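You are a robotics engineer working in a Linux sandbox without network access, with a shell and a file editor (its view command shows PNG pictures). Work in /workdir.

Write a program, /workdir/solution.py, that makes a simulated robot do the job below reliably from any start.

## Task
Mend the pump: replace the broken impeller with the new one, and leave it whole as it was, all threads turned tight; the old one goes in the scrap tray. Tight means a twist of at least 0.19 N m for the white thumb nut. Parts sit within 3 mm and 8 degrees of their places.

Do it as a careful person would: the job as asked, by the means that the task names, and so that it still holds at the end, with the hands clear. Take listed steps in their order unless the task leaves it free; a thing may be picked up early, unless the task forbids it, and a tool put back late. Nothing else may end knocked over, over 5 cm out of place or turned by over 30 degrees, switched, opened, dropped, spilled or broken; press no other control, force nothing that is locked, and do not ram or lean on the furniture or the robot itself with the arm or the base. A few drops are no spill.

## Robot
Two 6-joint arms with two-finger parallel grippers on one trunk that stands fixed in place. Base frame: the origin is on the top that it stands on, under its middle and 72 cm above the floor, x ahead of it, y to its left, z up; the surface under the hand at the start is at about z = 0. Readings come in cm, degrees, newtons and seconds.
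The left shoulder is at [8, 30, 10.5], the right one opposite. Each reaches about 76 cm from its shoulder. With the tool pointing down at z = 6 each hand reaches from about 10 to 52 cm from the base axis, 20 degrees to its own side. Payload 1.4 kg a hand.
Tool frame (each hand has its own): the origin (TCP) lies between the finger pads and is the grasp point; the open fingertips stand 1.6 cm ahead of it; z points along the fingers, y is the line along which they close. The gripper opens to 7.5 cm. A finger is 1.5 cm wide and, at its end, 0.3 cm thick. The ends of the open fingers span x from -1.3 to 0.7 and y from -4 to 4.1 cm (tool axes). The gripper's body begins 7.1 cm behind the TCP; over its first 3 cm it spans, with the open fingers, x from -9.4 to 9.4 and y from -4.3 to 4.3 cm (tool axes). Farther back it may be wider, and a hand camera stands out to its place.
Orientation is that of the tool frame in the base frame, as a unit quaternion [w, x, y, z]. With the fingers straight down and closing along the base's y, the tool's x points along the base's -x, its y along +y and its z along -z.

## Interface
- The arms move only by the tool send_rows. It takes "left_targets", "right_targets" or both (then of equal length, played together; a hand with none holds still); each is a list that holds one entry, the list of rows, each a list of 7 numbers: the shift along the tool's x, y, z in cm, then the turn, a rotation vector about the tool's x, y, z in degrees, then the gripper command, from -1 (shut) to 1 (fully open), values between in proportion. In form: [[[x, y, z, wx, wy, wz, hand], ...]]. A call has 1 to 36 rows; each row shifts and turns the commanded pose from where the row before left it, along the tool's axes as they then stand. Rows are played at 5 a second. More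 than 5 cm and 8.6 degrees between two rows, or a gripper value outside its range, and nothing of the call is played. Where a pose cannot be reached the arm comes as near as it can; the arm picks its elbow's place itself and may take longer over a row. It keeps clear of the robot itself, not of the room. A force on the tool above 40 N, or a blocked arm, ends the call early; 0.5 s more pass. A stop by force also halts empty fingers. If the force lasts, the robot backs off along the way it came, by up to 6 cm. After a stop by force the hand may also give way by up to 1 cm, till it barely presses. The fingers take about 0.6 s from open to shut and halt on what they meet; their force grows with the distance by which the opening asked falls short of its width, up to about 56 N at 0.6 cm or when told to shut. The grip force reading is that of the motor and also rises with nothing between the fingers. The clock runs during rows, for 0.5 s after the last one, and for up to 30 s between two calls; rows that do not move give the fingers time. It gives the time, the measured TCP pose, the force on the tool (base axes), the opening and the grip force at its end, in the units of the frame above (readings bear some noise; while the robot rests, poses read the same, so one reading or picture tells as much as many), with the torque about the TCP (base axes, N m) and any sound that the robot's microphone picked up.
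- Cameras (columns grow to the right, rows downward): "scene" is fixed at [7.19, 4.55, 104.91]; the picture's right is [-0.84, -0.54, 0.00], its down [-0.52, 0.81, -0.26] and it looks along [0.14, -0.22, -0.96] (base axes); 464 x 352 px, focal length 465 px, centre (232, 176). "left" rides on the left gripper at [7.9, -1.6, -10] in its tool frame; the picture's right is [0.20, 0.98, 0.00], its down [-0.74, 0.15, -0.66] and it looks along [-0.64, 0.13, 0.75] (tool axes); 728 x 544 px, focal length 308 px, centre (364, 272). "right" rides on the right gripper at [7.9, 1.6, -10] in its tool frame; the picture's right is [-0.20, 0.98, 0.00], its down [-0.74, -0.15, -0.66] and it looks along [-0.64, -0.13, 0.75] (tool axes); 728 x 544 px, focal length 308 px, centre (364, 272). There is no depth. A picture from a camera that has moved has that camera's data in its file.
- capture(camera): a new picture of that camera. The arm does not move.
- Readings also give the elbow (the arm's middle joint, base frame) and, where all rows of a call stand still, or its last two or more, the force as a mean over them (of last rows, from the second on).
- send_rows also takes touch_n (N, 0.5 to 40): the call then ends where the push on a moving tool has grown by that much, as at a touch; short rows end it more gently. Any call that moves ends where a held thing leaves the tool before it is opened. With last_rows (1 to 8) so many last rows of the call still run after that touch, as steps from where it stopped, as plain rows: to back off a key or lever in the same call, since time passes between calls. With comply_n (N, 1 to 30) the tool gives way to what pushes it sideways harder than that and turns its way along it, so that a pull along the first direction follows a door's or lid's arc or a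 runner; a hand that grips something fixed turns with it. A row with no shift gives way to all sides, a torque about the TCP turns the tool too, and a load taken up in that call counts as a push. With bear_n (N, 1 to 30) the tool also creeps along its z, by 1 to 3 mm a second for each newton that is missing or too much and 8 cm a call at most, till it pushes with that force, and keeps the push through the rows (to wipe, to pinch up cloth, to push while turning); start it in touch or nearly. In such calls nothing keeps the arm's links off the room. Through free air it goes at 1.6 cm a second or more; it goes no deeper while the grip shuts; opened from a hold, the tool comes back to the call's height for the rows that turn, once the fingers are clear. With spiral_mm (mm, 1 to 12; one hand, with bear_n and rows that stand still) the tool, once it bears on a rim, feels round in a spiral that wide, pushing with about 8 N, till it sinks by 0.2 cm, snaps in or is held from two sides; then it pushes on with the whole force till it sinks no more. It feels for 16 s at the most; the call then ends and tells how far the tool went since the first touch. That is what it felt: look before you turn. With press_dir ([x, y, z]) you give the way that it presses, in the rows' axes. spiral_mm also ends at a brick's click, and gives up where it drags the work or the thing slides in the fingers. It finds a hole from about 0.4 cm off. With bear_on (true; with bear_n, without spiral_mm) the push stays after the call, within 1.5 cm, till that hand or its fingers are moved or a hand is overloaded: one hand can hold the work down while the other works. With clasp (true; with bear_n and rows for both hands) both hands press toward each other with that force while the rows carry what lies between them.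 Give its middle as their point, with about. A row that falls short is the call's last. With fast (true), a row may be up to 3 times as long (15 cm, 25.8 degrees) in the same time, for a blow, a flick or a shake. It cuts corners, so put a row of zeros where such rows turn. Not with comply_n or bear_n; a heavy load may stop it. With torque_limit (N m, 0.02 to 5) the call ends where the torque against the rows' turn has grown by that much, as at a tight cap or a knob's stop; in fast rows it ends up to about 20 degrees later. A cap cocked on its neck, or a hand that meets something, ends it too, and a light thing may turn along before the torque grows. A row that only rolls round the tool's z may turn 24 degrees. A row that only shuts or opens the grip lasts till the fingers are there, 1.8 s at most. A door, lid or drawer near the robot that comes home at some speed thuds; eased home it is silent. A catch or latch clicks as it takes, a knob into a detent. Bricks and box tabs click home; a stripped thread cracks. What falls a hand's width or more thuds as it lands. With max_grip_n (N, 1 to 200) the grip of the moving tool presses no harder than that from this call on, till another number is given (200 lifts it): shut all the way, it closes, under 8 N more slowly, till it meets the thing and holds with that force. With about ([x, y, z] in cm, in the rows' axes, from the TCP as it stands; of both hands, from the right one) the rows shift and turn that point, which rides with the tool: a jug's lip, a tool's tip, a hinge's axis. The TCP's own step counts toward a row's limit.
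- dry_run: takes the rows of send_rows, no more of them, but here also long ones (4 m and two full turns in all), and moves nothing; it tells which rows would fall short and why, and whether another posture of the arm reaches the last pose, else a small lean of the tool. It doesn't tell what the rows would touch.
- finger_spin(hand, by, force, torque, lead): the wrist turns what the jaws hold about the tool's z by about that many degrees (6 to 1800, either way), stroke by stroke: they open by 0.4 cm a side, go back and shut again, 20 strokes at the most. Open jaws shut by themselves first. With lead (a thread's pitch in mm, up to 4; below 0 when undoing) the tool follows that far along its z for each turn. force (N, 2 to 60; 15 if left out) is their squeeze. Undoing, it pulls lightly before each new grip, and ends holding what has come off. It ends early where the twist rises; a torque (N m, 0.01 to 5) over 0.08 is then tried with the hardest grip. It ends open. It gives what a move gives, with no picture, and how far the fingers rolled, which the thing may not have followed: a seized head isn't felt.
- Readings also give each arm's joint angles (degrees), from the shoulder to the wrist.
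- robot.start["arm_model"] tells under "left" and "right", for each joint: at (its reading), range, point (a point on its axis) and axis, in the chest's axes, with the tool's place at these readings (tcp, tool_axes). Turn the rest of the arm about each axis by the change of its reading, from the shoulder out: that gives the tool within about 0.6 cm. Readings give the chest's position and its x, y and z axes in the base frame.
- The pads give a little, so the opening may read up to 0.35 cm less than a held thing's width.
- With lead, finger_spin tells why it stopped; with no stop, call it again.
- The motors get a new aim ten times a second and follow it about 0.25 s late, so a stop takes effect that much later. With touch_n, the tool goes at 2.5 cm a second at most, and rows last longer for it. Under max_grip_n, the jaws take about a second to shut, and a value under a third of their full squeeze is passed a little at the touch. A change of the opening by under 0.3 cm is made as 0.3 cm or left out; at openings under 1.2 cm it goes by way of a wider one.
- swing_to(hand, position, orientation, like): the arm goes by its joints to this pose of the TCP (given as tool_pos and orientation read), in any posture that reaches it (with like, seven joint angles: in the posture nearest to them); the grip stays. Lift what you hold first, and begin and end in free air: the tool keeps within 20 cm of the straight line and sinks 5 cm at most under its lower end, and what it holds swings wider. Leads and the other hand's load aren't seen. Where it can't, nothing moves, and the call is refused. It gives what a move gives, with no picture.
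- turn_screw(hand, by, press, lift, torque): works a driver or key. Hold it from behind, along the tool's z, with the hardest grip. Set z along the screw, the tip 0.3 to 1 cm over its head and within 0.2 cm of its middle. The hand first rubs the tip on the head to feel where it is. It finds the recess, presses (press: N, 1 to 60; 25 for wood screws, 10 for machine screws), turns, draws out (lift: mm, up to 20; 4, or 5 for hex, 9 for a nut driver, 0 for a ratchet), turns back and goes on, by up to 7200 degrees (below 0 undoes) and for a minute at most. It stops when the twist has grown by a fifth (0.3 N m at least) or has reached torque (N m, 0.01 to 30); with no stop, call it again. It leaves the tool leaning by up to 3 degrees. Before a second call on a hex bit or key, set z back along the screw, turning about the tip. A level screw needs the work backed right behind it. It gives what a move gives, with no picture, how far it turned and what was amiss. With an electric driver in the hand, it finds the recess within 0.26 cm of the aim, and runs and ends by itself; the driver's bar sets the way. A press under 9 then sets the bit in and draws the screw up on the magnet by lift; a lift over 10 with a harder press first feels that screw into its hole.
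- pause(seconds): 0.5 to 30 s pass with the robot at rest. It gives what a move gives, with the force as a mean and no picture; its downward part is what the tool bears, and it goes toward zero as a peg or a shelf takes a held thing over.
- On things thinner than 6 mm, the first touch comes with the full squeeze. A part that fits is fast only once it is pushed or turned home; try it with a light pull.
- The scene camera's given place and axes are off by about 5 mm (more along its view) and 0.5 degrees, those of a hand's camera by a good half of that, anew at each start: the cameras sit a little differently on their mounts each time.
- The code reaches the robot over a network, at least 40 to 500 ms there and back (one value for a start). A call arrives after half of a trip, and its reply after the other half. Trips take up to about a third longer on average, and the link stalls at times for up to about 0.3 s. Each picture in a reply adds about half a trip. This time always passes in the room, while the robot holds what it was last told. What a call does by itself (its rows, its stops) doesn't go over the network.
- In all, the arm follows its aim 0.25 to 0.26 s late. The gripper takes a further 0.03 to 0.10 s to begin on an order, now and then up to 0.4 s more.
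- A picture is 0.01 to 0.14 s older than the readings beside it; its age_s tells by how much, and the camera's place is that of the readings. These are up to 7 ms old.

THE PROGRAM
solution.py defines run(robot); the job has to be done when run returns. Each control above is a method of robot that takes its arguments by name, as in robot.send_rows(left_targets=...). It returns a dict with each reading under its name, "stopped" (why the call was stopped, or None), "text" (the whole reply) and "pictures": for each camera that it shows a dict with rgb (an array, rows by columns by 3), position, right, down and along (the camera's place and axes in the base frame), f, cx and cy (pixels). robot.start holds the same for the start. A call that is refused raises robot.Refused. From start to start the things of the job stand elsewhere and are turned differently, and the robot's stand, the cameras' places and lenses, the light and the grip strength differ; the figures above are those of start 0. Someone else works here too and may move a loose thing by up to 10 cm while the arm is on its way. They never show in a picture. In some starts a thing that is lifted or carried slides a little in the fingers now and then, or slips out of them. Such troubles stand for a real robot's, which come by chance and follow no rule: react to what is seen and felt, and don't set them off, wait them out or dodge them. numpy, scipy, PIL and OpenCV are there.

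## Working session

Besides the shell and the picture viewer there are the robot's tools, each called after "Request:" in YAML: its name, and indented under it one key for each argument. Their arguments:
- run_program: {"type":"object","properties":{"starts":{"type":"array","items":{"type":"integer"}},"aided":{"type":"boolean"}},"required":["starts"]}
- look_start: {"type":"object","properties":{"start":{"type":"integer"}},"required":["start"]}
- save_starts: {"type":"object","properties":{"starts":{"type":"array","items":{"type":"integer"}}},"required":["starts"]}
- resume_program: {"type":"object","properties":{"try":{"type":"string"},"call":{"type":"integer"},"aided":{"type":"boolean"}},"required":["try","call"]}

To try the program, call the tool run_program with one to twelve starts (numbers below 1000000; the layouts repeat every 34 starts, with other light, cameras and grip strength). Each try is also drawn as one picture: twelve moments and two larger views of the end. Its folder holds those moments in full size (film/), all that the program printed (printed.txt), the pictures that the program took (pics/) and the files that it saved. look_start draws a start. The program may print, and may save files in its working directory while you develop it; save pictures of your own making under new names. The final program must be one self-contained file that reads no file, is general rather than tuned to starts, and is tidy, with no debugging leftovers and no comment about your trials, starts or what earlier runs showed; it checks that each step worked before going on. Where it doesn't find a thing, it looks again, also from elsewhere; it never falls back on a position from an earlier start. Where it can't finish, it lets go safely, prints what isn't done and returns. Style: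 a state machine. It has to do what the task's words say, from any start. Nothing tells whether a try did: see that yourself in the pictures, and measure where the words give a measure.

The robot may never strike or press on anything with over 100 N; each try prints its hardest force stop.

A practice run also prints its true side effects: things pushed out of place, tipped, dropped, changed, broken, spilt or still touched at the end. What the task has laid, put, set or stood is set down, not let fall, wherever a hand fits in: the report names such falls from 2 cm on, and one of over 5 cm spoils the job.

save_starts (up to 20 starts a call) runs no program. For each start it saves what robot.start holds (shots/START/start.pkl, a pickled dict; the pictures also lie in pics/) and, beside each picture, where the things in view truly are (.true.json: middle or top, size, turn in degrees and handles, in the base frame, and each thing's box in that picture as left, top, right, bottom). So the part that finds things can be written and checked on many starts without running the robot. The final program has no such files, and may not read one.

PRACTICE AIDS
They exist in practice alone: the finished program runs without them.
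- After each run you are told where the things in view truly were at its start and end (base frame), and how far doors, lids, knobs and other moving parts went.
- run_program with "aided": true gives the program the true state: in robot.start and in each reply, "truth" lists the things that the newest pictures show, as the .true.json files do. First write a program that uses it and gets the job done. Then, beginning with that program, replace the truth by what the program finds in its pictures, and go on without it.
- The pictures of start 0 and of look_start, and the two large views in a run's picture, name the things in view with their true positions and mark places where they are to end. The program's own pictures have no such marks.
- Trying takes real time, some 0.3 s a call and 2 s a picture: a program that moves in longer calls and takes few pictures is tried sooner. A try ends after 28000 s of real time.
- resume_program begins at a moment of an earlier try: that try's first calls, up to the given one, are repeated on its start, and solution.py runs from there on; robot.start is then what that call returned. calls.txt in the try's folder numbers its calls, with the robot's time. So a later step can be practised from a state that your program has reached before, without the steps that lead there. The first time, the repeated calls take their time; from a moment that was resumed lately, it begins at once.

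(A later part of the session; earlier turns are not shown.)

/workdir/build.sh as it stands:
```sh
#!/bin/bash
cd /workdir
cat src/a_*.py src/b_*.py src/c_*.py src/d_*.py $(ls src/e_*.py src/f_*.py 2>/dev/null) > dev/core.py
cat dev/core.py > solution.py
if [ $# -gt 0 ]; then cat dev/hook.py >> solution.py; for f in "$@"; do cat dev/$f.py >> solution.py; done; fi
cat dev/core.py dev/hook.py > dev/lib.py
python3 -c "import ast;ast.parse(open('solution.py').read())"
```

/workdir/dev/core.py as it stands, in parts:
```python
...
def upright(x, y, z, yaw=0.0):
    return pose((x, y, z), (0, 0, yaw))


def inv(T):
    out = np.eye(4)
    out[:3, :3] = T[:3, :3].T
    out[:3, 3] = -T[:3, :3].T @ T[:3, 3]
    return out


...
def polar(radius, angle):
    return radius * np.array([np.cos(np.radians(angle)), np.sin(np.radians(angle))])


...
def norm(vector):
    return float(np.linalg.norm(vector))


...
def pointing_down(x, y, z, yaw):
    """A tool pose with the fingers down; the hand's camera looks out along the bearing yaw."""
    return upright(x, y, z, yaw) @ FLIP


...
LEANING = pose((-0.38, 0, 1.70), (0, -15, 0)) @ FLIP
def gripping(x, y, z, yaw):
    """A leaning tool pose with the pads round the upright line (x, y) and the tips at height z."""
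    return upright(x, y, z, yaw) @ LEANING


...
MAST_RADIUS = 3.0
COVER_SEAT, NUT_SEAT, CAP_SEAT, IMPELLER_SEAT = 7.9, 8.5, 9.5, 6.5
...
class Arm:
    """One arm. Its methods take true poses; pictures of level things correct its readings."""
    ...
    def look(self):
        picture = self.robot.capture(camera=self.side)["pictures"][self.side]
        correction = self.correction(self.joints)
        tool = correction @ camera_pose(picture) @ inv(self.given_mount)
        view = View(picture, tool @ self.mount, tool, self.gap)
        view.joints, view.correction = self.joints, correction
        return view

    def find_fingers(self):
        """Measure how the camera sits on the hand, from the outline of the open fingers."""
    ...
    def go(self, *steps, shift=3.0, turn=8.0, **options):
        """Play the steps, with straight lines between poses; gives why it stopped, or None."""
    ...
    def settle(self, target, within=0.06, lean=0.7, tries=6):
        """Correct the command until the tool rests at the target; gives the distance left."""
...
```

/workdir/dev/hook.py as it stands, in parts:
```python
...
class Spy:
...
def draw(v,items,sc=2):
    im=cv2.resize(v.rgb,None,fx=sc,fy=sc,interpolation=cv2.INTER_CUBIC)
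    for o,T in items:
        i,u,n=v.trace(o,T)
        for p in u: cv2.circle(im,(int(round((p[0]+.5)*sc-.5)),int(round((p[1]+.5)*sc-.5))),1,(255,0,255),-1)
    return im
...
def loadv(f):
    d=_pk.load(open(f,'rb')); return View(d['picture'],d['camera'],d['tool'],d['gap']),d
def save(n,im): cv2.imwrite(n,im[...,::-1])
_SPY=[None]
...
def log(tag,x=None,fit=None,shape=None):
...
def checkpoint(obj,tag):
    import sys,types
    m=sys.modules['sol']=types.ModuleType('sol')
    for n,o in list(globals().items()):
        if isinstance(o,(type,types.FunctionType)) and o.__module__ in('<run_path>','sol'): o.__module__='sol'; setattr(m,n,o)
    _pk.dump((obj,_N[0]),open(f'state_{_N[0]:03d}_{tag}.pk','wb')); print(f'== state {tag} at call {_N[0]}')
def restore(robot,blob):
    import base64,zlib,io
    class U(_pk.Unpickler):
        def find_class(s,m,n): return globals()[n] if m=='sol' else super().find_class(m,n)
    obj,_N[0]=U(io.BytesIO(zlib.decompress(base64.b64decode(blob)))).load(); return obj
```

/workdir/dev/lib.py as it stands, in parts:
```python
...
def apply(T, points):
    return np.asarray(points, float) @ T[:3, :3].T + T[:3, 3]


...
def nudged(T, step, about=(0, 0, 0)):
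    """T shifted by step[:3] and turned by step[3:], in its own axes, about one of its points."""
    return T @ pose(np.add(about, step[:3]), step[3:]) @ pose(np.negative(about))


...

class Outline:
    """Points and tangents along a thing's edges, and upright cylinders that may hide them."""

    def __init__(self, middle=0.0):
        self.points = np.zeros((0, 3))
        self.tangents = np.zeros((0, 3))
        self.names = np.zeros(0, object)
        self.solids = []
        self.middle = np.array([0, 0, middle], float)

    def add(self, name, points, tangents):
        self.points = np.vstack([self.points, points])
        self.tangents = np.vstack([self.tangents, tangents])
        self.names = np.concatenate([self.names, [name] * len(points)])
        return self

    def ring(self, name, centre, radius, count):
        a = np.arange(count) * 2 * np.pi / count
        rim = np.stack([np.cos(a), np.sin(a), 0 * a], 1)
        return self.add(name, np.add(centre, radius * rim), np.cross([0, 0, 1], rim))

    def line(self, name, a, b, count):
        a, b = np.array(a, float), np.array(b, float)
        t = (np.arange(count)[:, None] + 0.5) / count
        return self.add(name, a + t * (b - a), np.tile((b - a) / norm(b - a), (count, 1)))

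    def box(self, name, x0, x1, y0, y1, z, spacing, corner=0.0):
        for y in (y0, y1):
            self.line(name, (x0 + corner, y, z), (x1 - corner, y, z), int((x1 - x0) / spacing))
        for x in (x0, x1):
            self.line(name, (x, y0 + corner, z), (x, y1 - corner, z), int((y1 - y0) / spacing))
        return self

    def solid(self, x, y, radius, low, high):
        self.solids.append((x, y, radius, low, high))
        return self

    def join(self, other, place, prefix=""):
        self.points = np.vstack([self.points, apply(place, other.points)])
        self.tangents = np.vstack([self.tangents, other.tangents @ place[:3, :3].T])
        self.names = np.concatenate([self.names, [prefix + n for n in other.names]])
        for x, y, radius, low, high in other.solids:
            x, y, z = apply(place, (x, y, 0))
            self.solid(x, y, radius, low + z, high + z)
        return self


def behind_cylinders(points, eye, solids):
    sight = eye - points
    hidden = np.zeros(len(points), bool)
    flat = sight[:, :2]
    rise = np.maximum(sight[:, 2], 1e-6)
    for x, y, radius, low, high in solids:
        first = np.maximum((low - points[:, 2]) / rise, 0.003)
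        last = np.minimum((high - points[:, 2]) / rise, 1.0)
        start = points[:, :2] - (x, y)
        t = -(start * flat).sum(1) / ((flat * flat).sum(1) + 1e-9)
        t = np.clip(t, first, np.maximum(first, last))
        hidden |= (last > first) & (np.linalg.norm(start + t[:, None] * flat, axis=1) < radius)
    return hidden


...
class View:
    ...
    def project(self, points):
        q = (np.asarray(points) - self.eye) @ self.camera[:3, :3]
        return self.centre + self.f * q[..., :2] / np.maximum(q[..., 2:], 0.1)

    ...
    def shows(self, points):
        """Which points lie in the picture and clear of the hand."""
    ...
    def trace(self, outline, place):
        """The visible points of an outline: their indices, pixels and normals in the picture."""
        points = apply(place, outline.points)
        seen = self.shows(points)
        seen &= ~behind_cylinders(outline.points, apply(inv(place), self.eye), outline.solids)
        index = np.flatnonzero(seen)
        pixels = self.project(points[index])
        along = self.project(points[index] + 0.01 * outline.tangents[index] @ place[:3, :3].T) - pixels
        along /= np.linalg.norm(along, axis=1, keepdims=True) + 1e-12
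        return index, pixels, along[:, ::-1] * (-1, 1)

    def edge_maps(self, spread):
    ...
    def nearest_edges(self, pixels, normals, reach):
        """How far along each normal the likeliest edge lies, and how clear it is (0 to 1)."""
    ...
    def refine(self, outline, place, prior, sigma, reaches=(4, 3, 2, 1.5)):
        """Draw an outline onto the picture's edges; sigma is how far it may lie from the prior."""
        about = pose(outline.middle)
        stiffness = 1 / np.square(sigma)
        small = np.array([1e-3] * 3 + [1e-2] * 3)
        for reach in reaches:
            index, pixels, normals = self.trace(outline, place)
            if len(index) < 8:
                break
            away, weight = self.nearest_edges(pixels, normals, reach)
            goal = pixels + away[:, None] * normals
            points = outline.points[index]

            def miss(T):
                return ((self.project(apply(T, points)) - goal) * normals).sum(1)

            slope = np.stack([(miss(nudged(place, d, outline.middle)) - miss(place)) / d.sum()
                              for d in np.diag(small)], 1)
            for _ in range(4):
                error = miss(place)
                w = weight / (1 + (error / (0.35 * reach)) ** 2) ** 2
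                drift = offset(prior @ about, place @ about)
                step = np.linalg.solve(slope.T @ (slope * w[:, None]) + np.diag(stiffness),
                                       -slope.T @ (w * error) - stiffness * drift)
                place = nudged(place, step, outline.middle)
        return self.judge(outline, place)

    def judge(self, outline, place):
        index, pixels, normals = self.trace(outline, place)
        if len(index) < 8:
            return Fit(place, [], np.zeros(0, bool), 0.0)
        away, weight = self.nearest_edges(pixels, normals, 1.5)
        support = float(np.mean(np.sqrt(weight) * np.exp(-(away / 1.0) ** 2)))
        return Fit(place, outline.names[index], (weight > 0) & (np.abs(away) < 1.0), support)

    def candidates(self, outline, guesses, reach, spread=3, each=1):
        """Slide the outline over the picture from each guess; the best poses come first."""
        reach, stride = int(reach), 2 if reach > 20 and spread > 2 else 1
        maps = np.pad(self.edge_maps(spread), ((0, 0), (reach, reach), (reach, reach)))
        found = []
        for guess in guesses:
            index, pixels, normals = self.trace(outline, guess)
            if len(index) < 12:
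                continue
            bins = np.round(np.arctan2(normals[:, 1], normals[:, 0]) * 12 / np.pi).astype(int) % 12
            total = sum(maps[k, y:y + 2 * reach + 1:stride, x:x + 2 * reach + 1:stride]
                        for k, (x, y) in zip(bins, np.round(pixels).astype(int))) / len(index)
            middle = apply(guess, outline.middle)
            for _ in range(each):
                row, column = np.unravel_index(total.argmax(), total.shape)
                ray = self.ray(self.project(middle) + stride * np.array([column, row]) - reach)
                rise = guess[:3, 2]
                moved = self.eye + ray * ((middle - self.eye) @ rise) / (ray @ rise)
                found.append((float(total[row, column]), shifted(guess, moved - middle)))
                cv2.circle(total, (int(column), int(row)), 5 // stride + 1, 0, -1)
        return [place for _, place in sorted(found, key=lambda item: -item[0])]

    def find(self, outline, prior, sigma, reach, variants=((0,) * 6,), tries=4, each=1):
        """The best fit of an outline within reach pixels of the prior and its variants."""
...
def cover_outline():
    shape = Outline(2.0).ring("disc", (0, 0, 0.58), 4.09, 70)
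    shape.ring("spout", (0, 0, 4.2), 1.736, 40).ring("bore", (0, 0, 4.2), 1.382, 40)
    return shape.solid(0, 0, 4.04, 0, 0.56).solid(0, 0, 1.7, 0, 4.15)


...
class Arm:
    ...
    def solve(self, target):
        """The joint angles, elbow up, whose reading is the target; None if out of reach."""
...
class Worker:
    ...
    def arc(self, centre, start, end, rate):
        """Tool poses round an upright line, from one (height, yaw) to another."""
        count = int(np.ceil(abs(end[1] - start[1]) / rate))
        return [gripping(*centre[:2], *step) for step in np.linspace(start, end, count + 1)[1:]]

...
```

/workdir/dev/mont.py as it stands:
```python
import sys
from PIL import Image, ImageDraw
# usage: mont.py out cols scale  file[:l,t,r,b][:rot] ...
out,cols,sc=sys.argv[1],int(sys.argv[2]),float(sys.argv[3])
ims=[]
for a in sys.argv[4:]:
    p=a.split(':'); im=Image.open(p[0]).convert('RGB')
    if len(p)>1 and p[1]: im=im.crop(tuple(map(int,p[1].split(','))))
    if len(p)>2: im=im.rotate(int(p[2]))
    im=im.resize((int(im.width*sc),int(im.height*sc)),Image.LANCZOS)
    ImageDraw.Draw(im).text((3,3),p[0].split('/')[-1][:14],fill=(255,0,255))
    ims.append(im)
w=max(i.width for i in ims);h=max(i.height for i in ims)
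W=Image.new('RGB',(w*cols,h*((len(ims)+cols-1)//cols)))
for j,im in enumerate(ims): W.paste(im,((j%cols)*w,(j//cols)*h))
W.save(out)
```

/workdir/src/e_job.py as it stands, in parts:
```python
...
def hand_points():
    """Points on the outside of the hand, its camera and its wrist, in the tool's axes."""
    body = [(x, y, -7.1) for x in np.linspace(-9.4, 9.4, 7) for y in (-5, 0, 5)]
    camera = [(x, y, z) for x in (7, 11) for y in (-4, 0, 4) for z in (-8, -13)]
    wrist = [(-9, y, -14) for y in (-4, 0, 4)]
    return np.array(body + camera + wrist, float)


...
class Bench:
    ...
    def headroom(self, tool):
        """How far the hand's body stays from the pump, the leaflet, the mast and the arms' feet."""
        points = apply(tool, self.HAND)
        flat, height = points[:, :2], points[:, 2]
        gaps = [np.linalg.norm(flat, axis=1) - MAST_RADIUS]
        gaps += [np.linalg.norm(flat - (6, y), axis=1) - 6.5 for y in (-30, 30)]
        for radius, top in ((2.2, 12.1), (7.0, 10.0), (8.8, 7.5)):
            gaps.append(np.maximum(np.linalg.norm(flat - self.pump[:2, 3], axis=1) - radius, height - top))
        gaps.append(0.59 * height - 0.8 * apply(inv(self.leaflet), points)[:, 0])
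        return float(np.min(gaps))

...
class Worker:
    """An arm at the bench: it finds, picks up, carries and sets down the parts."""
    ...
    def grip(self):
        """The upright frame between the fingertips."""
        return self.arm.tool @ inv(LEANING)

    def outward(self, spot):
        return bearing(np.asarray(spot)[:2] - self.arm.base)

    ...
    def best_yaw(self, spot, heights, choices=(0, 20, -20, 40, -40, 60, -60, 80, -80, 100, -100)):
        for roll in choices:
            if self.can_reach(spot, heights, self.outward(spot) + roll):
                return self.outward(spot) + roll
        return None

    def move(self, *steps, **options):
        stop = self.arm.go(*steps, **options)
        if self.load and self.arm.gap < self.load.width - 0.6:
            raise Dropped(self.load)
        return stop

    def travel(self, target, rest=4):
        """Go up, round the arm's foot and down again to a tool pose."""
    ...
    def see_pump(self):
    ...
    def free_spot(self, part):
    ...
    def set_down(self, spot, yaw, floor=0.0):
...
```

View /tmp/m.png

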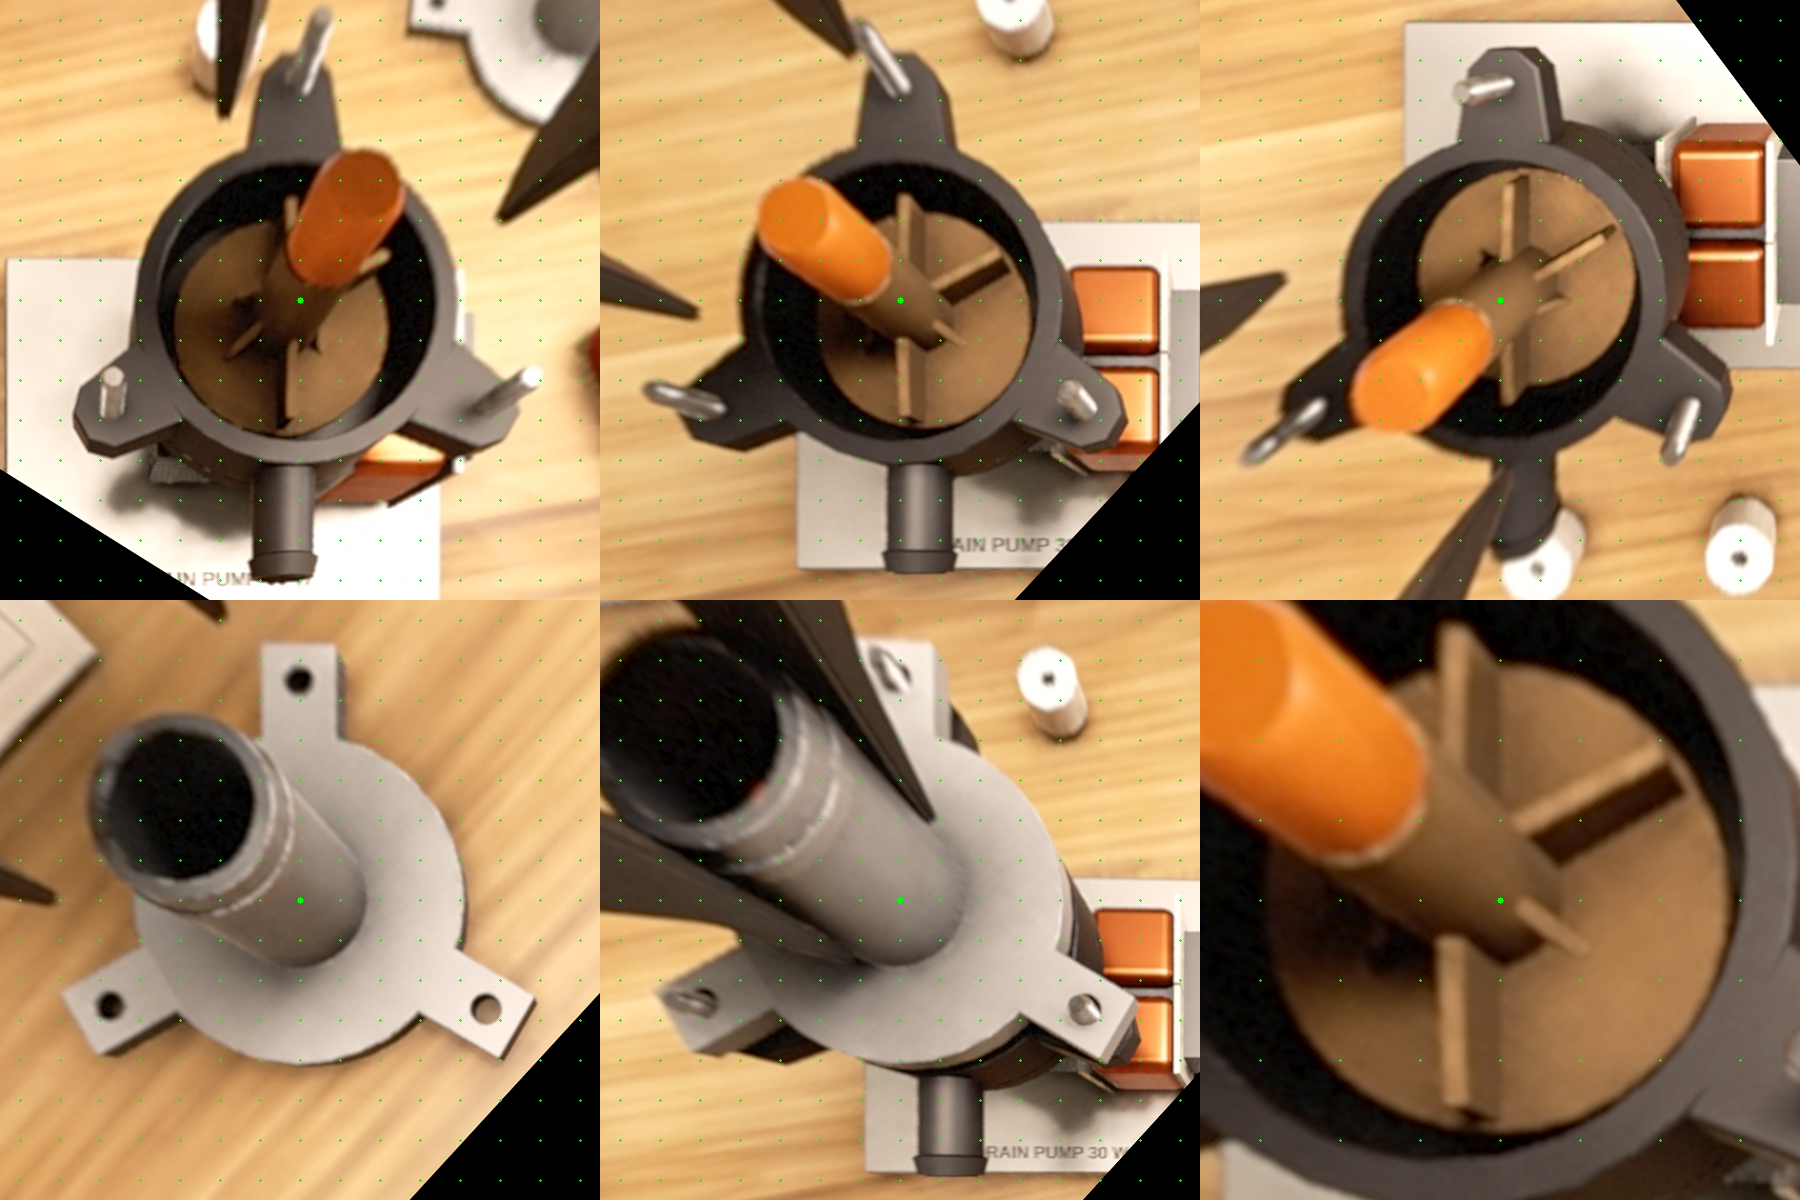

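```bash
cd /workdir
cat > dev/res.py <<'E'
import sys,base64,zlib
open('/workdir/dev/blob.py','w').write("BLOB=%r\n"%base64.b64encode(zlib.compress(open(sys.argv[1],'rb').read())))
E
python3 - <<'E'
s=open('src/e_job.py').read()
s=s.replace('''    body = [(x, y, -7.1) for x in np.linspace(-9.4, 9.4, 7) for y in (-5, 0, 5)]
    camera = [(x, y, z) for x in (7, 11) for y in (-4, 0, 4) for z in (-8, -13)]
''','''    body = [(x, y, -7.1) for x in np.linspace(-9.4, 3, 5) for y in (-4.5, 0, 4.5)]
    camera = [(x, y, z) for x, z in ((6, -8), (9.5, -8.4), (11, -10.5), (8, -13)) for y in (-3.7, 0, 3.7)]
''')
s=s.replace('''        gaps = [np.linalg.norm(flat, axis=1) - MAST_RADIUS]
        gaps += [np.linalg.norm(flat - (6, y), axis=1) - 6.5 for y in (-30, 30)]
        for radius, top in ((2.2, 12.1), (7.0, 10.0), (8.8, 7.5)):
            gaps.append(np.maximum(np.linalg.norm(flat - self.pump[:2, 3], axis=1) - radius, height - top))
''','''        pump = self.pump[:2, 3]
        towers = [((0, 0), 2.2, 100), ((0, 0), 5, 8), ((6, -30), 5, 14), ((6, 30), 5, 14),
                  (pump, 2.0, 12.1), (pump, 6.8, 10), (pump, 8.8, 7.5)]
        gaps = [np.maximum(np.linalg.norm(flat - foot, axis=1) - radius, height - top) for foot, radius, top in towers]
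''')
open('src/e_job.py','w').write(s)
E
cat > dev/x7.py <<'E'
def run(robot):
    robot=_SPY[0]=Spy(robot); w=restore(robot,BLOB); b=w.bench; a=w.arm
    xy=b.pump[:2,3]; yaw=w.best_yaw(xy,(9,13.5)); c=b.cap
    a.go(3.6); w.travel(gripping(*xy,11.8,yaw)); w.see_pump(); xy=b.pump[:2,3]; z=b.pump[2,3]+CAP_SEAT+c.hold
    a.go(gripping(*xy,z,yaw),3,shift=1); a.settle(gripping(*xy,z,yaw),.1); log('ready',a); log('ready',a.look()); a.go(0.0,2); log('shut',a)
    c.held=inv(LEANING)@upright(0,0,-c.hold); w.load=c; c.fitted=False
    for dz in np.arange(.2,2.1,.2):
        w.move(gripping(*xy,z+dz,yaw),2,shift=.2); log('lift',a)
        if w.grip[2,3]>z+1.2: break
    log('cap',a.look())
    w.set_down(*w.free_spot(c))
    checkpoint(w,'old')
    for d in (-70,70,0):
        w.travel(gripping(*xy,11,w.outward(xy)+d)); w.see_pump()
    c=b.old; xy=b.pump[:2,3]; z=b.pump[2,3]+8.05
    a.go(gripping(*xy,z,yaw),3,shift=1); a.settle(gripping(*xy,z,yaw),.1); log('ready',a); log('ready',a.look()); a.go(0.0,2); log('shut',a)
    c.hold=1.55; c.held=inv(LEANING)@upright(0,0,-c.hold); w.load=c; c.fitted=False
    for dz in (.3,.6,1,2,3,4.5):
        w.move(gripping(*xy,z+dz,yaw),2,shift=.3); log('lift',a)
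    log('old',a.look())
    s=b.scrap[:2,3]+polar(2,w.outward(b.scrap[:3,3])); w.set_down(s,w.best_yaw(s,(2,9)),.4)
    for d in (-70,70,0):
        w.travel(gripping(*xy,11,w.outward(xy)+d)); w.see_pump()
    checkpoint(w,'new')
    l=Worker(Arm(robot,'left'),b); l.arm.go(pointing_down(*(l.arm.base+polar(27,0)),15.5,0),4); print(l.arm.find_fingers().score)
    s=b.spares[:2,3]
    for d in (-50,0,50):
        l.travel(gripping(*(s+polar(2,l.outward(s)+d)),5,l.outward(s)+d)); log('new',l.arm.look())
E
python3 dev/res.py runs/013_start3/state_138_cap2.pk; ./build.sh blob x7
```

```text
(no output)
```

Request:
resume_program:
  try: "013_start3"
  call: 138
  aided: true

```text
start 3: the program crashed; ended at 486 s after 49 calls; force stops 0; side effects: none; picture: runs/014_start3/film.png
truly, at the start (base frame, cm): drain pump body middle [26.7, -6.6, 5.2], turned -101.0 degrees; new impeller middle [23.9, 23.7, 1.9], turned -91.0 degrees; grey pump cover middle [27.8, -6.8, 10.0], turned -101.0 degrees; orange shaft cap middle [26.7, -6.6, 10.3], turned -101.0 degrees; white thumb nut middle [32.0, -7.6, 9.2], turned -101.0 degrees; white thumb nut middle [24.9, -1.5, 9.2], turned -101.0 degrees; white thumb nut middle [23.2, -10.7, 9.2], turned -101.0 degrees; scrap tray top [22.9, -29.5, 0.4], turned -77.0 degrees; blue spares tray middle [23.9, 23.7, 0.6], turned -91.0 degrees; scrap tray middle [22.9, -29.5, 1.3], turned -77.0 degrees; pump leaflet middle [58.4, -3.6, 13.3], turned -92.0 degrees
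truly, at the end (base frame, cm): drain pump body middle [26.9, -6.6, 5.2], turned -101.0 degrees; new impeller middle [23.9, 23.7, 1.9], turned -91.0 degrees; grey pump cover middle [40.9, -24.0, 2.1], turned -138.0 degrees; orange shaft cap middle [16.0, 6.7, 0.8], turned -77.0 degrees; white thumb nut middle [13.9, -1.2, 0.8], turned -174.0 degrees; white thumb nut middle [12.9, -8.7, 0.8], turned -163.0 degrees; white thumb nut middle [41.3, -9.4, 0.8], turned -149.0 degrees; broken impeller middle [26.0, -29.3, 1.9], turned -109.0 degrees; scrap tray top [22.9, -29.5, 0.4], turned -77.0 degrees; blue spares tray middle [23.9, 23.7, 0.6], turned -91.0 degrees; scrap tray middle [22.9, -29.5, 1.3], turned -77.0 degrees; pump leaflet middle [58.4, -3.6, 13.3], turned -92.0 degrees
0 t=453.2 lift (26.03 -6.69 8.56 | -0.3 0.0 49.6) lag=[ 0.05 -0.02  0.13] F=[-1.4 -2.6 -1.7] Tz=0.03 gap=1.63   | body[26.9,-6.6,5.2]y-101t0 bro[26.9,-6.5,8.4]y-101t0
  #171 t=454.6 lift (26.05 -6.69 8.99 | -0.3 0.1 49.6) lag=[ 0.03 -0.03  0.09] F=[-1.3 -2.4 -1.8] Tz=0.07 gap=1.63   | body[26.9,-6.6,5.2]y-101t0 bro[26.9,-6.5,8.8]y-101t0
  #172 t=456.5 lift (26.03 -6.66 9.90 | -0.4 0.1 49.7) lag=[ 0.06 -0.06  0.19] F=[-1.5 -2.  -2. ] Tz=0.04 gap=1.63   | body[26.9,-6.6,5.2]y-101t0 bro[26.9,-6.5,9.7]y-101t0
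  #173 t=458.3 lift (26.13 -6.69 10.86 | -0.4 0.1 49.5) lag=[-0.05 -0.02  0.22] F=[ 0.1 -0.8 -1.5] Tz=0.03 gap=1.63   | body[26.9,-6.6,5.2]y-101t0 bro[26.9,-6.5,10.6]y-101t0
  #174 t=460.6 lift (26.19 -6.51 12.55 | -0.0 -0.3 49.7) lag=[-0.11 -0.21  0.03] F=[ 0.  -1.8 -2.2] Tz=0.0 gap=1.63   | body[26.9,-6.6,5.2]y-101t0 bro[27.0,-6.4,12.4]y-101t0
  #175 pic old
  #177 see load 0.66 n=53 (24.93 -29.69 1.40 | -1.1 0.8 41.4) | bro[26.1,-29.5,2.9]y-110t0 tray[22.9,-29.5,1.3]y-77t0
  #177 t=465.5 above (24.97 -29.61 3.00 | -0.5 0.1 41.4) lag=[-0.08  0.2   0.15] F=[ 0.1 -0.3  0.8] Tz=-0.05 gap=1.63   | bro[26.1,-29.5,2.9]y-110t0 tray[22.9,-29.5,1.3]y-77t0
  #178 t=468.6 touch (24.84 -29.49 1.99 | -0.5 0.3 41.9) lag=[0. 0. 0.] F=[-3.6 -0.6  3.5] Tz=0.01 gap=1.6 stopped in row 11 (right hand): the force on the tool changed by as mu  | bro[26.0,-29.3,1.9]y-109t0 tray[22.9,-29.5,1.3]y-77t0
  #181 see laid 0.63 n=60 (24.86 -29.56 0.42 | 0.1 -0.1 41.9) | bro[26.0,-29.3,1.9]y-109t0 tray[22.9,-29.5,1.3]y-77t0
  #183 see pump 0.95 n=59 (26.25 -6.77 0.01 | -0.0 -0.1 -101.1) | body[26.9,-6.6,5.2]y-101t0
  #185 see pump 0.79 n=62 (26.21 -6.66 0.01 | -0.0 0.0 -100.9) | body[26.9,-6.6,5.2]y-101t0
  #187 see pump 0.88 n=64 (26.16 -6.70 0.02 | 0.2 0.1 -100.8) | body[26.9,-6.6,5.2]y-101t0
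== state new at call 187
Traceback (most recent call last):
  File "solution.py", line 938, in run
    l=Worker(Arm(robot,'left'),b); l.arm.go(pointing_down(*(l.arm.base+polar(27,0)),15.5,0),4); print(l.arm.find_fingers().score)
             ~~~^^^^^^^^^^^^^^
  File "solution.py", line 442, in __init__
    self.given_mount = inv(self.read) @ camera_pose(robot.start["pictures"][side])
                                                    ~~~~~~~~~~~~~~~~~~~~~~~^^^^^^
KeyError: 'left'
```

```bash
cd /workdir; cut -c1-220 runs/014_start3/printed.txt | head -26; ls runs/014_start3/v*png; python3 dev/mont.py /tmp/m.png 3 2.2 $(for f in runs/014_start3/v*_ready.png runs/014_start3/v*_cap.png ; do echo $f:230,60,500,330; done) runs/014_start3/v175_old.png:230,40,500,310 runs/014_start3/v183_pump.png:230,20,500,290 runs/014_start3/v187_pump.png:230,20,500,290
```

```text
  #141 see pump 0.89 n=62 (26.12 -6.67 0.04 | 0.2 0.1 -100.7) | body[26.9,-6.6,5.2]y-101t0 cap[26.9,-6.6,10.3]y-101t0 bro[26.9,-6.5,8.0]y-101t0
  #143 t=410.4 ready (26.12 -6.60 9.83 | 0.1 0.5 49.1) lag=[-0.13 -0.21 -0.05] F=[0.8 1.7 1.9] Tz=0.04 gap=3.61   | body[26.9,-6.6,5.2]y-101t0 cap[26.9,-6.6,10.3]y-101t0 bro[26.9,-6.5,8.0]y-101t0
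  #144 pic ready
  #145 t=412.1 shut (26.11 -6.58 9.81 | -0.1 0.3 49.2) lag=[-0.12 -0.23 -0.03] F=[-0.4 -1.7 -0.4] Tz=0.08 gap=1.56   | body[26.9,-6.6,5.2]y-101t0 cap[26.8,-6.6,10.3]y-101t0 bro[26.9,-6.5,8.0]y-101t0
  #146 t=413.5 lift (26.23 -6.67 9.83 | 0.1 0.4 48.9) lag=[-0.12 -0.02  0.21] F=[-2.2 -1.9 -4. ] Tz=0.02 gap=1.56   | body[26.9,-6.6,5.2]y-101t0 cap[26.8,-6.6,10.3]y-102t0 bro[26.9,-6.5,8.0]y-101t0
  #147 t=414.9 lift (26.25 -6.66 9.89 | -0.2 0.7 49.0) lag=[-0.14 -0.02  0.37] F=[ -2.8  -3.1 -11.3] Tz=0.05 gap=1.56   | body[26.9,-6.6,5.2]y-101t0 cap[26.8,-6.6,10.3]y-102t0 bro[26.9,-6.5,8.0]y-101t0
  #148 t=416.4 lift (26.27 -6.63 10.28 | 0.0 0.5 49.0) lag=[-0.16 -0.06  0.17] F=[-0.8 -0.6 -2. ] Tz=0.0 gap=1.56  {'heard': 'pop'} | body[26.9,-6.6,5.2]y-101t0 cap[26.9,-6.5,10.7]y-103t1 bro[26.9,-6.5,8.0]y-101t0
  #149 t=417.8 lift (26.31 -6.67 10.47 | 0.1 0.4 48.9) lag=[-0.2  -0.02  0.17] F=[ 0.1  0.3 -2.5] Tz=0.01 gap=1.56   | body[26.9,-6.6,5.2]y-101t0 cap[26.9,-6.5,10.9]y-103t1 bro[26.9,-6.5,8.0]y-101t0
  #150 t=419.3 lift (26.45 -6.42 10.80 | 0.6 -0.0 48.9) lag=[-0.35 -0.27  0.04] F=[-0.8 -1.  -1.5] Tz=0.0 gap=1.56   | body[26.9,-6.6,5.2]y-101t0 cap[27.1,-6.3,11.3]y-103t1 bro[26.9,-6.5,8.0]y-101t0
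  #151 t=420.7 lift (26.43 -6.37 10.93 | 0.6 -0.0 49.1) lag=[-0.33 -0.32  0.12] F=[-0.5 -1.2 -2.6] Tz=-0.02 gap=1.56   | body[26.9,-6.6,5.2]y-101t0 cap[27.1,-6.3,11.4]y-103t1 bro[26.9,-6.5,8.0]y-101t0
  #152 t=422.0 lift (26.43 -6.37 11.12 | 0.6 -0.0 49.1) lag=[-0.33 -0.32  0.13] F=[-0.1 -1.  -2. ] Tz=0.04 gap=1.56   | body[26.9,-6.6,5.2]y-101t0 cap[27.1,-6.3,11.6]y-103t1 bro[26.9,-6.5,8.0]y-101t0
  #153 pic cap
  #155 see load 0.47 n=17 (15.14 6.35 1.50 | -0.2 0.4 75.7) | cap[15.9,6.5,2.1]y-76t1
  #155 t=426.6 above (15.24 6.54 1.81 | 0.2 0.2 75.6) lag=[-0.28 -0.05 -0.31] F=[ 0.7 -0.6  1.2] Tz=0.01 gap=1.56   | cap[15.9,6.5,2.1]y-76t1
  #156 t=430.1 touch (15.19 6.79 0.53 | 0.4 0.2 75.8) lag=[0. 0. 0.] F=[0.6 3.1 1.8] Tz=0.0 gap=1.56 stopped in row 12 (right hand): the force on the tool changed by as mu  | cap[16.0,6.7,0.8]y-76t1
  #159 see laid 0.70 n=30 (15.19 6.74 0.22 | -0.0 0.0 75.8) | cap[16.0,6.7,0.8]y-77t0
== state old at call 159
  #161 see pump 0.97 n=61 (26.14 -6.67 0.03 | 0.0 -0.1 -100.9) | body[26.9,-6.6,5.2]y-101t0 bro[26.9,-6.5,8.0]y-101t0
  #163 see pump 0.79 n=62 (26.22 -6.70 -0.02 | -0.1 0.0 -101.0) | body[26.9,-6.6,5.2]y-101t0 bro[26.9,-6.5,8.0]y-101t0
  #165 see pump 0.88 n=64 (26.10 -6.69 0.03 | 0.2 0.1 -100.8) | body[26.9,-6.6,5.2]y-101t0 bro[26.9,-6.5,8.0]y-101t0
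  #166 t=448.6 ready (26.00 -6.72 8.22 | -0.1 0.2 49.6) lag=[ 0.07 -0.   -0.14] F=[1.2 1.3 1.5] Tz=0.0 gap=3.27   | body[26.9,-6.6,5.2]y-101t0 bro[26.9,-6.5,8.0]y-101t0
  #167 pic ready
  #168 t=450.3 shut (26.01 -6.71 8.20 | -0.2 0.1 49.6) lag=[ 0.07 -0.01 -0.12] F=[ 0.1 -0.8  2.5] Tz=0.06 gap=1.63   | body[26.9,-6.6,5.2]y-101t0 bro[26.9,-6.6,8.0]y-101t0
  #169 t=451.7 lift (26.03 -6.69 8.26 | -0.1 -0.0 49.6) lag=[ 0.05 -0.02  0.12] F=[-1.1 -2.4 -1.9] Tz=0.05 gap=1.63   | body[26.9,-6.6,5.2]y-101t0 bro[26.9,-6.5,8.0]y-101t0
  #170 t=453.2 lift (26.03 -6.69 8.56 | -0.3 0.0 49.6) lag=[ 0.05 -0.02  0.13] F=[-1.4 -2.6 -1.7] Tz=0.03 gap=1.63   | body[26.9,-6.6,5.2]y-101t0 bro[26.9,-6.5,8.4]y-101t0
  #171 t=454.6 lift (26.05 -6.69 8.99 | -0.3 0.1 49.6) lag=[ 0.03 -0.03  0.09] F=[-1.3 -2.4 -1.8] Tz=0.07 gap=1.63   | body[26.9,-6.6,5.2]y-101t0 bro[26.9,-6.5,8.8]y-101t0
runs/014_start3/v141_pump.png
runs/014_start3/v144_ready.png
runs/014_start3/v153_cap.png
runs/014_start3/v155_load.png
runs/014_start3/v159_laid.png
runs/014_start3/v161_pump.png
runs/014_start3/v163_pump.png
runs/014_start3/v165_pump.png
runs/014_start3/v167_ready.png
runs/014_start3/v175_old.png
runs/014_start3/v177_load.png
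runs/014_start3/v181_laid.png
runs/014_start3/v183_pump.png
runs/014_start3/v185_pump.png
runs/014_start3/v187_pump.png
```

View /tmp/m.png

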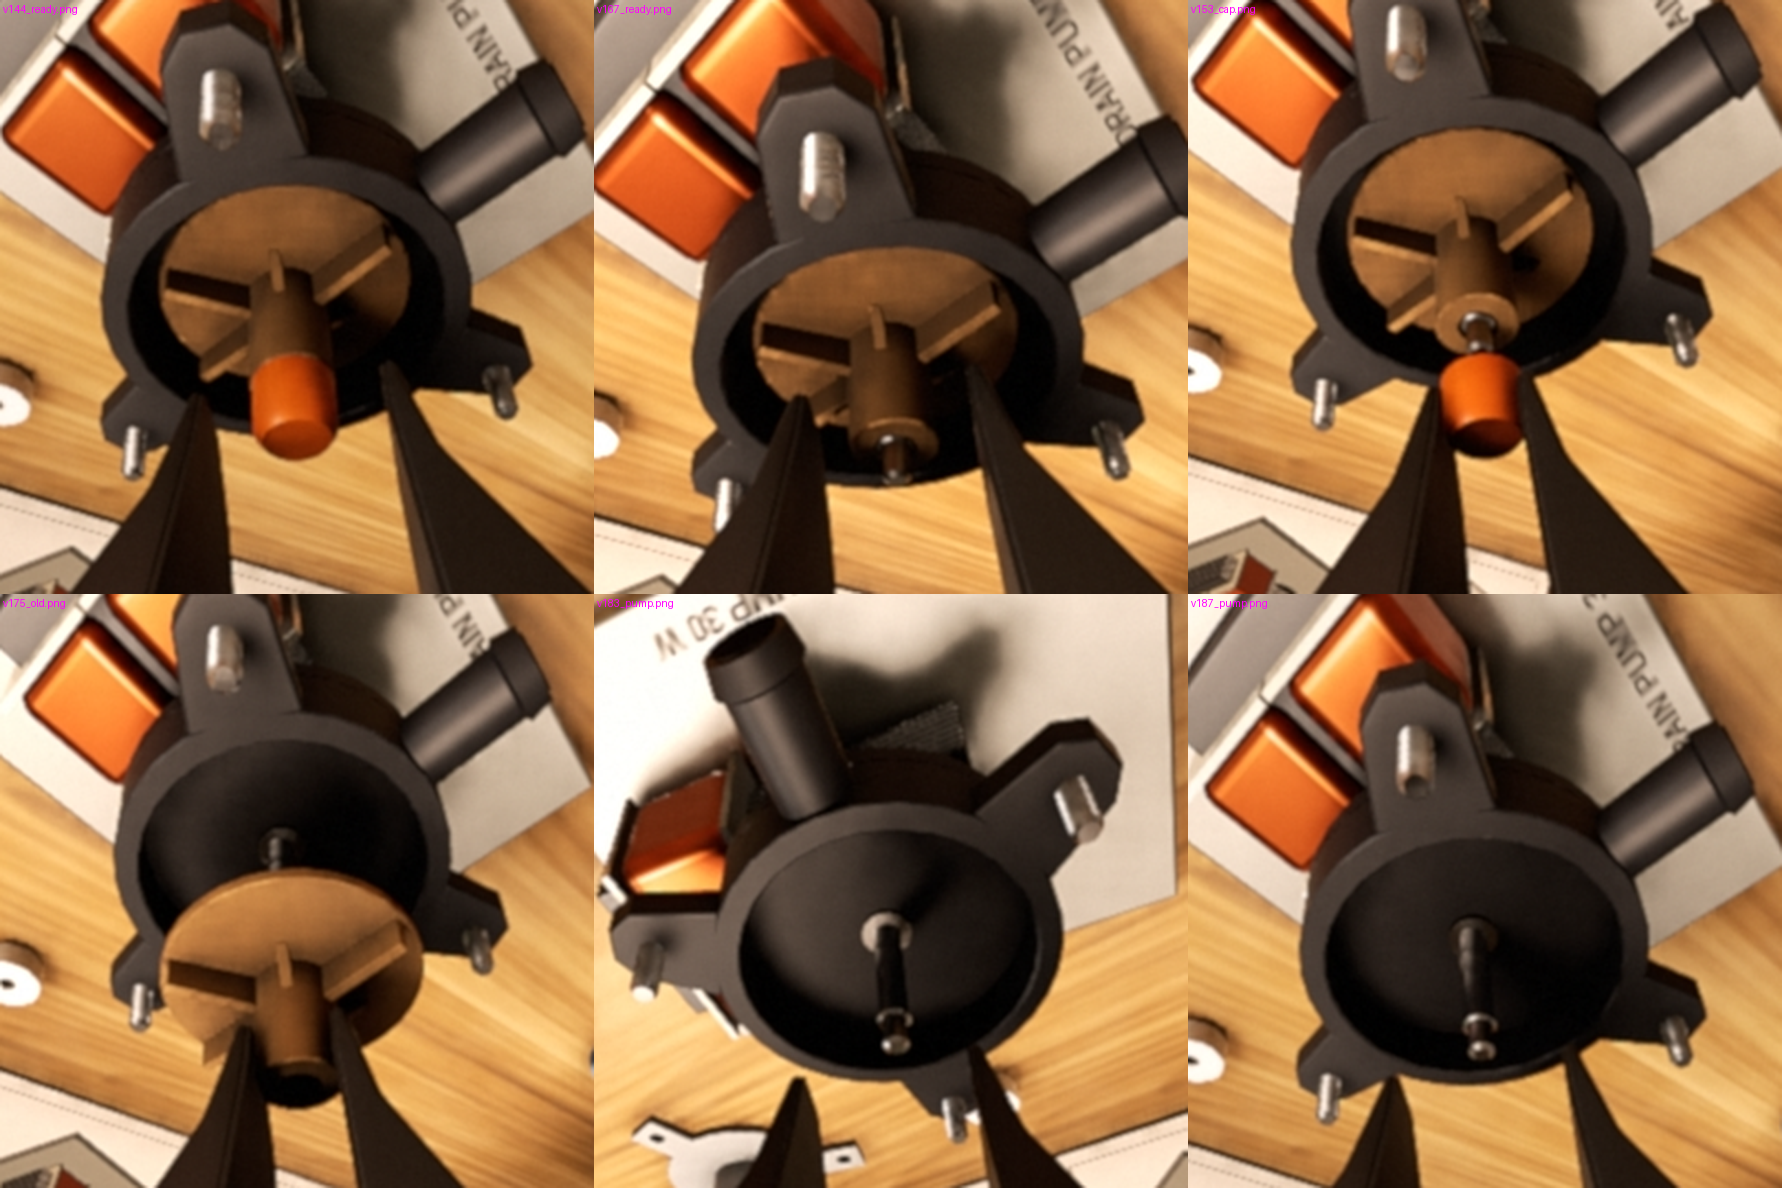

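```bash
cd /workdir
python3 - <<'E'
s=open('src/b_vision.py').read()
a=s.index('class Outline:'); b=s.index('def behind_cylinders')
s=s[:a]+'''class Outline:
    """Points and tangents along a thing's edges, and upright cylinders that may hide them."""

    def __init__(self, middle=0.0):
        self.points = np.zeros((0, 3))
        self.tangents = np.zeros((0, 3))
        self.flanks = np.zeros(0)  # how far a point stands aside from its axis, as seen by the eye
        self.names = np.zeros(0, object)
        self.solids = []
        self.middle = np.array([0, 0, middle], float)

    def add(self, name, points, tangents, flanks=0.0):
        self.points = np.vstack([self.points, points])
        self.tangents = np.vstack([self.tangents, tangents])
        self.flanks = np.concatenate([self.flanks, np.zeros(len(points)) + flanks])
        self.names = np.concatenate([self.names, np.full(len(points), name, object)])
        return self

    def ring(self, name, centre, radius, count, arc=(0, 360)):
        a = np.radians(arc[0] + (np.arange(count) + 0.5) / count * (arc[1] - arc[0]))
        rim = np.stack([np.cos(a), np.sin(a), 0 * a], 1)
        return self.add(name, np.add(centre, radius * rim), np.cross([0, 0, 1], rim))

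    def line(self, name, a, b, count, flank=0.0):
        a, b = np.array(a, float), np.array(b, float)
        t = (np.arange(count)[:, None] + 0.5) / count
        return self.add(name, a + t * (b - a), np.tile((b - a) / norm(b - a), (count, 1)), flank)

    def box(self, name, x0, x1, y0, y1, z, spacing, corner=0.0):
        for y in (y0, y1):
            self.line(name, (x0 + corner, y, z), (x1 - corner, y, z), int((x1 - x0) / spacing))
        for x in (x0, x1):
            self.line(name, (x, y0 + corner, z), (x, y1 - corner, z), int((y1 - y0) / spacing))
        return self

    def solid(self, x, y, radius, low, high):
        self.solids.append((x, y, radius, low, high))
        return self

    def pillar(self, name, x, y, radius, low, high, count):
        """An upright cylinder and its two flanks."""
        for flank in (-radius, radius):
            self.line(name, (x, y, low), (x, y, high), count, flank)
        return self.solid(x, y, radius - 0.04, low, high)

    def join(self, other, place, prefix="", edges=True):
        if edges:
            self.add(prefix + other.names, apply(place, other.points), other.tangents @ place[:3, :3].T, other.flanks)
        for x, y, radius, low, high in other.solids:
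            x, y, z = apply(place, (x, y, 0))
            self.solid(x, y, radius, low + z, high + z)
        return self

    def seen_from(self, eye):
        sight = eye[:2] - self.points[:, :2]
        reach = np.maximum(np.linalg.norm(sight, axis=1), 1e-6)
        sine = np.clip(self.flanks / reach, -1, 1)[:, None]
        aside = (sight[:, ::-1] * (-1, 1) * np.sqrt(1 - sine ** 2) + sight * sine) / reach[:, None]
        return self.points + np.pad(aside * self.flanks[:, None], ((0, 0), (0, 1)))


'''+s[b:]
s=s.replace('''        """The visible points of an outline: their indices, pixels and normals in the picture."""
        points = apply(place, outline.points)
        seen = self.shows(points)
        seen &= ~behind_cylinders(outline.points, apply(inv(place), self.eye), outline.solids)
        index = np.flatnonzero(seen)
        pixels = self.project(points[index])
        along = self.project(points[index] + 0.01 * outline.tangents[index] @ place[:3, :3].T) - pixels
        along /= np.linalg.norm(along, axis=1, keepdims=True) + 1e-12
        return index, pixels, along[:, ::-1] * (-1, 1)
''','''        """The visible points of an outline: their names, places, pixels and normals in the picture."""
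        eye = apply(inv(place), self.eye)
        points = outline.seen_from(eye)
        seen = self.shows(apply(place, points)) & ~behind_cylinders(points, eye, outline.solids)
        points = points[seen]
        pixels = self.project(apply(place, points))
        along = self.project(apply(place, points + 0.01 * outline.tangents[seen])) - pixels
        along /= np.linalg.norm(along, axis=1, keepdims=True) + 1e-12
        return outline.names[seen], points, pixels, along[:, ::-1] * (-1, 1)
''')
s=s.replace('''            index, pixels, normals = self.trace(outline, place)
            if len(index) < 8:
                break''','''            _, points, pixels, normals = self.trace(outline, place)
            if len(points) < 8:
                break''').replace("            points = outline.points[index]\n","")
s=s.replace('''        index, pixels, normals = self.trace(outline, place)
        if len(index) < 8:
            return Fit''','''        names, _, pixels, normals = self.trace(outline, place)
        if len(names) < 8:
            return Fit''').replace("outline.names[index], (weight","names, (weight")
s=s.replace('''            index, pixels, normals = self.trace(outline, guess)
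            if len(index) < 12:''','''            _, _, pixels, normals = self.trace(outline, guess)
            if len(pixels) < 12:''').replace(".astype(int))) / len(index)",".astype(int))) / len(pixels)")
open('src/b_vision.py','w').write(s)
s=open('dev/hook.py').read()
s=s.replace("i,u,n=v.trace(o,T)","i,_,u,n=v.trace(o,T)")
open('dev/hook.py','w').write(s)
E
./build.sh
cat > dev/pfit.py <<'E'
import sys,glob; sys.path.insert(0,'/workdir/dev')
from lib import *
def pfit(build,p0,items,sigma=(.3,.3,.3,1,1,1),prior=.1,its=4,show=None):
    """items: (view,place). joint fit of params and poses"""
    keys=list(p0); p=np.array([p0[k] for k in keys],float); Ps=[T for v,T in items]
    for it in range(its):
        o=build(**dict(zip(keys,p))); H=np.eye(len(p))/prior**2; g=-(p-np.array(list(p0.values())))/prior**2; sc=[]; hits={}
        oo=[build(**dict(zip(keys,p+1e-3*np.eye(len(p))[k]))) for k in range(len(p))]
        for j,(v,T0) in enumerate(items):
            f=v.refine(o,Ps[j],T0,np.array(sigma),(3,2,1.5) if it==0 else (2,1.5)); T=Ps[j]=f.place; sc.append(f.score)
            for n,h in zip(f.names,f.hits): hits.setdefault(n,[]).append(h)
            eye=apply(inv(T),v.eye); pts=o.seen_from(eye); seen=v.shows(apply(T,pts))&~behind_cylinders(pts,eye,o.solids)
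            _,pts,px,nn=v.trace(o,T); away,w=v.nearest_edges(px,nn,2.5 if it<2 else 1.5); w=w/(1+(away/.8)**2)**2
            Jp=np.stack([((v.project(apply(T,q.seen_from(eye)[seen]))-px)*nn).sum(1)/1e-3 for q in oo],1)
            Jt=np.stack([((v.project(apply(nudged(T,1e-3*d,o.middle),pts))-px)*nn).sum(1)/1e-3 for d in np.eye(6)],1)
            A=Jt.T@(Jt*w[:,None])+np.diag(1/np.square(sigma)); B=Jt.T@(Jp*w[:,None])
            H+=Jp.T@(Jp*w[:,None])-B.T@np.linalg.solve(A,B); g+=Jp.T@(w*away)
        p=p+np.linalg.solve(H,g)
    sd=np.sqrt(np.diag(np.linalg.inv(H)))
    print(' '.join(f'{k}={a:.3f}({s:.3f})' for k,a,s in zip(keys,p,sd))); print(' scores',np.round(sc,2),{n:round(float(np.mean(h)),2) for n,h in hits.items()})
    o=build(**dict(zip(keys,p)))
    if show:
        ims=[]
        for (v,_),T in list(zip(items,Ps))[::max(1,len(items)//3)][:3]:
            im=np.pad(draw(v,[(o,T)],2),((400,400),(400,400),(0,0))); c=(v.project(apply(T,o.middle))*2+400).astype(int); ims.append(im[c[1]-300:c[1]+300,c[0]-300:c[0]+300])
        save(show,np.hstack(ims))
    return Ps
def L(pat): return [(lambda v,d:(v,d['P']))(*loadv(f)) for g in pat for f in sorted(glob.glob(g))]
E
cat > dev/t8.py <<'E'
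from pfit import *
def body(px,py,pz,ri,ro,zt,a0,a1,a2,r1,r2,R,rs,zs):
    s=Outline(8.).box('plate',-px,px,-py,py,pz,.45).ring('wall',(0,0,zt),ri,60)
    for ang in (90,210,330):
        q=Outline().ring('outer',(0,0,zt),ro,14,(19,101))
        for m in (-1,1): q.line('lugside',(4,m*a0,zt),(r1,m*a1,zt),7).line('lugch',(r1,m*a1,zt),(r2,m*a2,zt),2)
        q.line('lugend',(r2,-a2,zt),(r2,a2,zt),4).pillar('stud',R,0,rs,8.05,9.0,5).ring('studtop',(R,0,zs),.18,6).solid(5.3,0,.95,6.6,7.85)
        s.join(q,upright(0,0,0,ang))
    return s.solid(0,0,3.95,5,7.85).solid(4.5,0,3.2,0,5).solid(0,0,.85,7.9,11)
it=L([f'runs/013_start3/v{n}_pump.pkl' for n in range(128,139,2)]+[f'runs/013_start8/v{n}_pump.pkl' for n in range(301,312,2)]+[f'runs/013_start5/v{n}_pump.pkl' for n in range(135,146,2)]+['runs/014_start3/v*_pump.pkl'])
pfit(body,dict(px=8.4,py=6.67,pz=.75,ri=3.42,ro=4.0,zt=7.9,a0=1.15,a1=.9,a2=.5,r1=5.75,r2=6.25,R=5.4,rs=.29,zs=9.3),it,sigma=(.3,.3,.05,.5,.5,1),show='/tmp/a.png')
def cover(rd,zd,hw,re,R,rh,rs,ro,ri,zt,zl):
    s=Outline(2.).ring('spout',(0,0,zt),ro,36).ring('bore',(0,0,zt),ri,36).pillar('neck',0,0,rs,.7,3.1,8).solid(0,0,1.7,3.1,4.1)
    for ang in (90,210,330):
        q=Outline().ring('disc',(0,0,zd),rd,20,(15,105))
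        for m in (-1,1): q.line('lugside',(4.1,m*hw,zl),(re,m*hw,zl),8)
        q.line('lugend',(re,-hw,zl),(re,hw,zl),6).ring('hole',(R,0,zl),rh,10)
        s.join(q,upright(0,0,0,ang))
    return s
it=[x for r,a,b in ((3,110,120),(8,283,293),(5,117,127)) for f in sorted(glob.glob(f'runs/013_start{r}/v*_l*.pkl')) if a<=int(f.split('/v')[1][:3])<=b for x in L([f])]
for r,ns in ((3,(122,124,126)),(8,(295,297,299)),(5,(129,131,133))):
    T=loadv(f'runs/013_start{r}/v{ns[0]-2}_laid.pkl')[1]['P']
    for n in ns:
        v=loadv(f'runs/013_start{r}/v{n}_cover.pkl')[0]; it.append((v,v.find(cover_outline(),T,(1,1,1,2,2,2),25).place))
pfit(cover,dict(rd=4.09,zd=.58,hw=.9,re=6.38,R=5.42,rh=.36,rs=1.62,ro=1.72,ri=1.38,zt=4.2,zl=.58),it,sigma=(.3,.3,.3,2,2,2),show='/tmp/b.png')
save('/tmp/m.png',np.vstack([cv2.imread(f)[...,::-1] for f in ('/tmp/a.png','/tmp/b.png')]))
E
cd dev && cd .. && PYTHONPATH=dev python3 dev/t8.py
```

```text
Traceback (most recent call last):
  File "/workdir/dev/t8.py", line 1, in <module>
    from pfit import *
  File "/workdir/dev/pfit.py", line 2, in <module>
    from lib import *
  File "/workdir/dev/lib.py", line 1, in <module>
    import cv2
ModuleNotFoundError: No module named 'cv2'
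```

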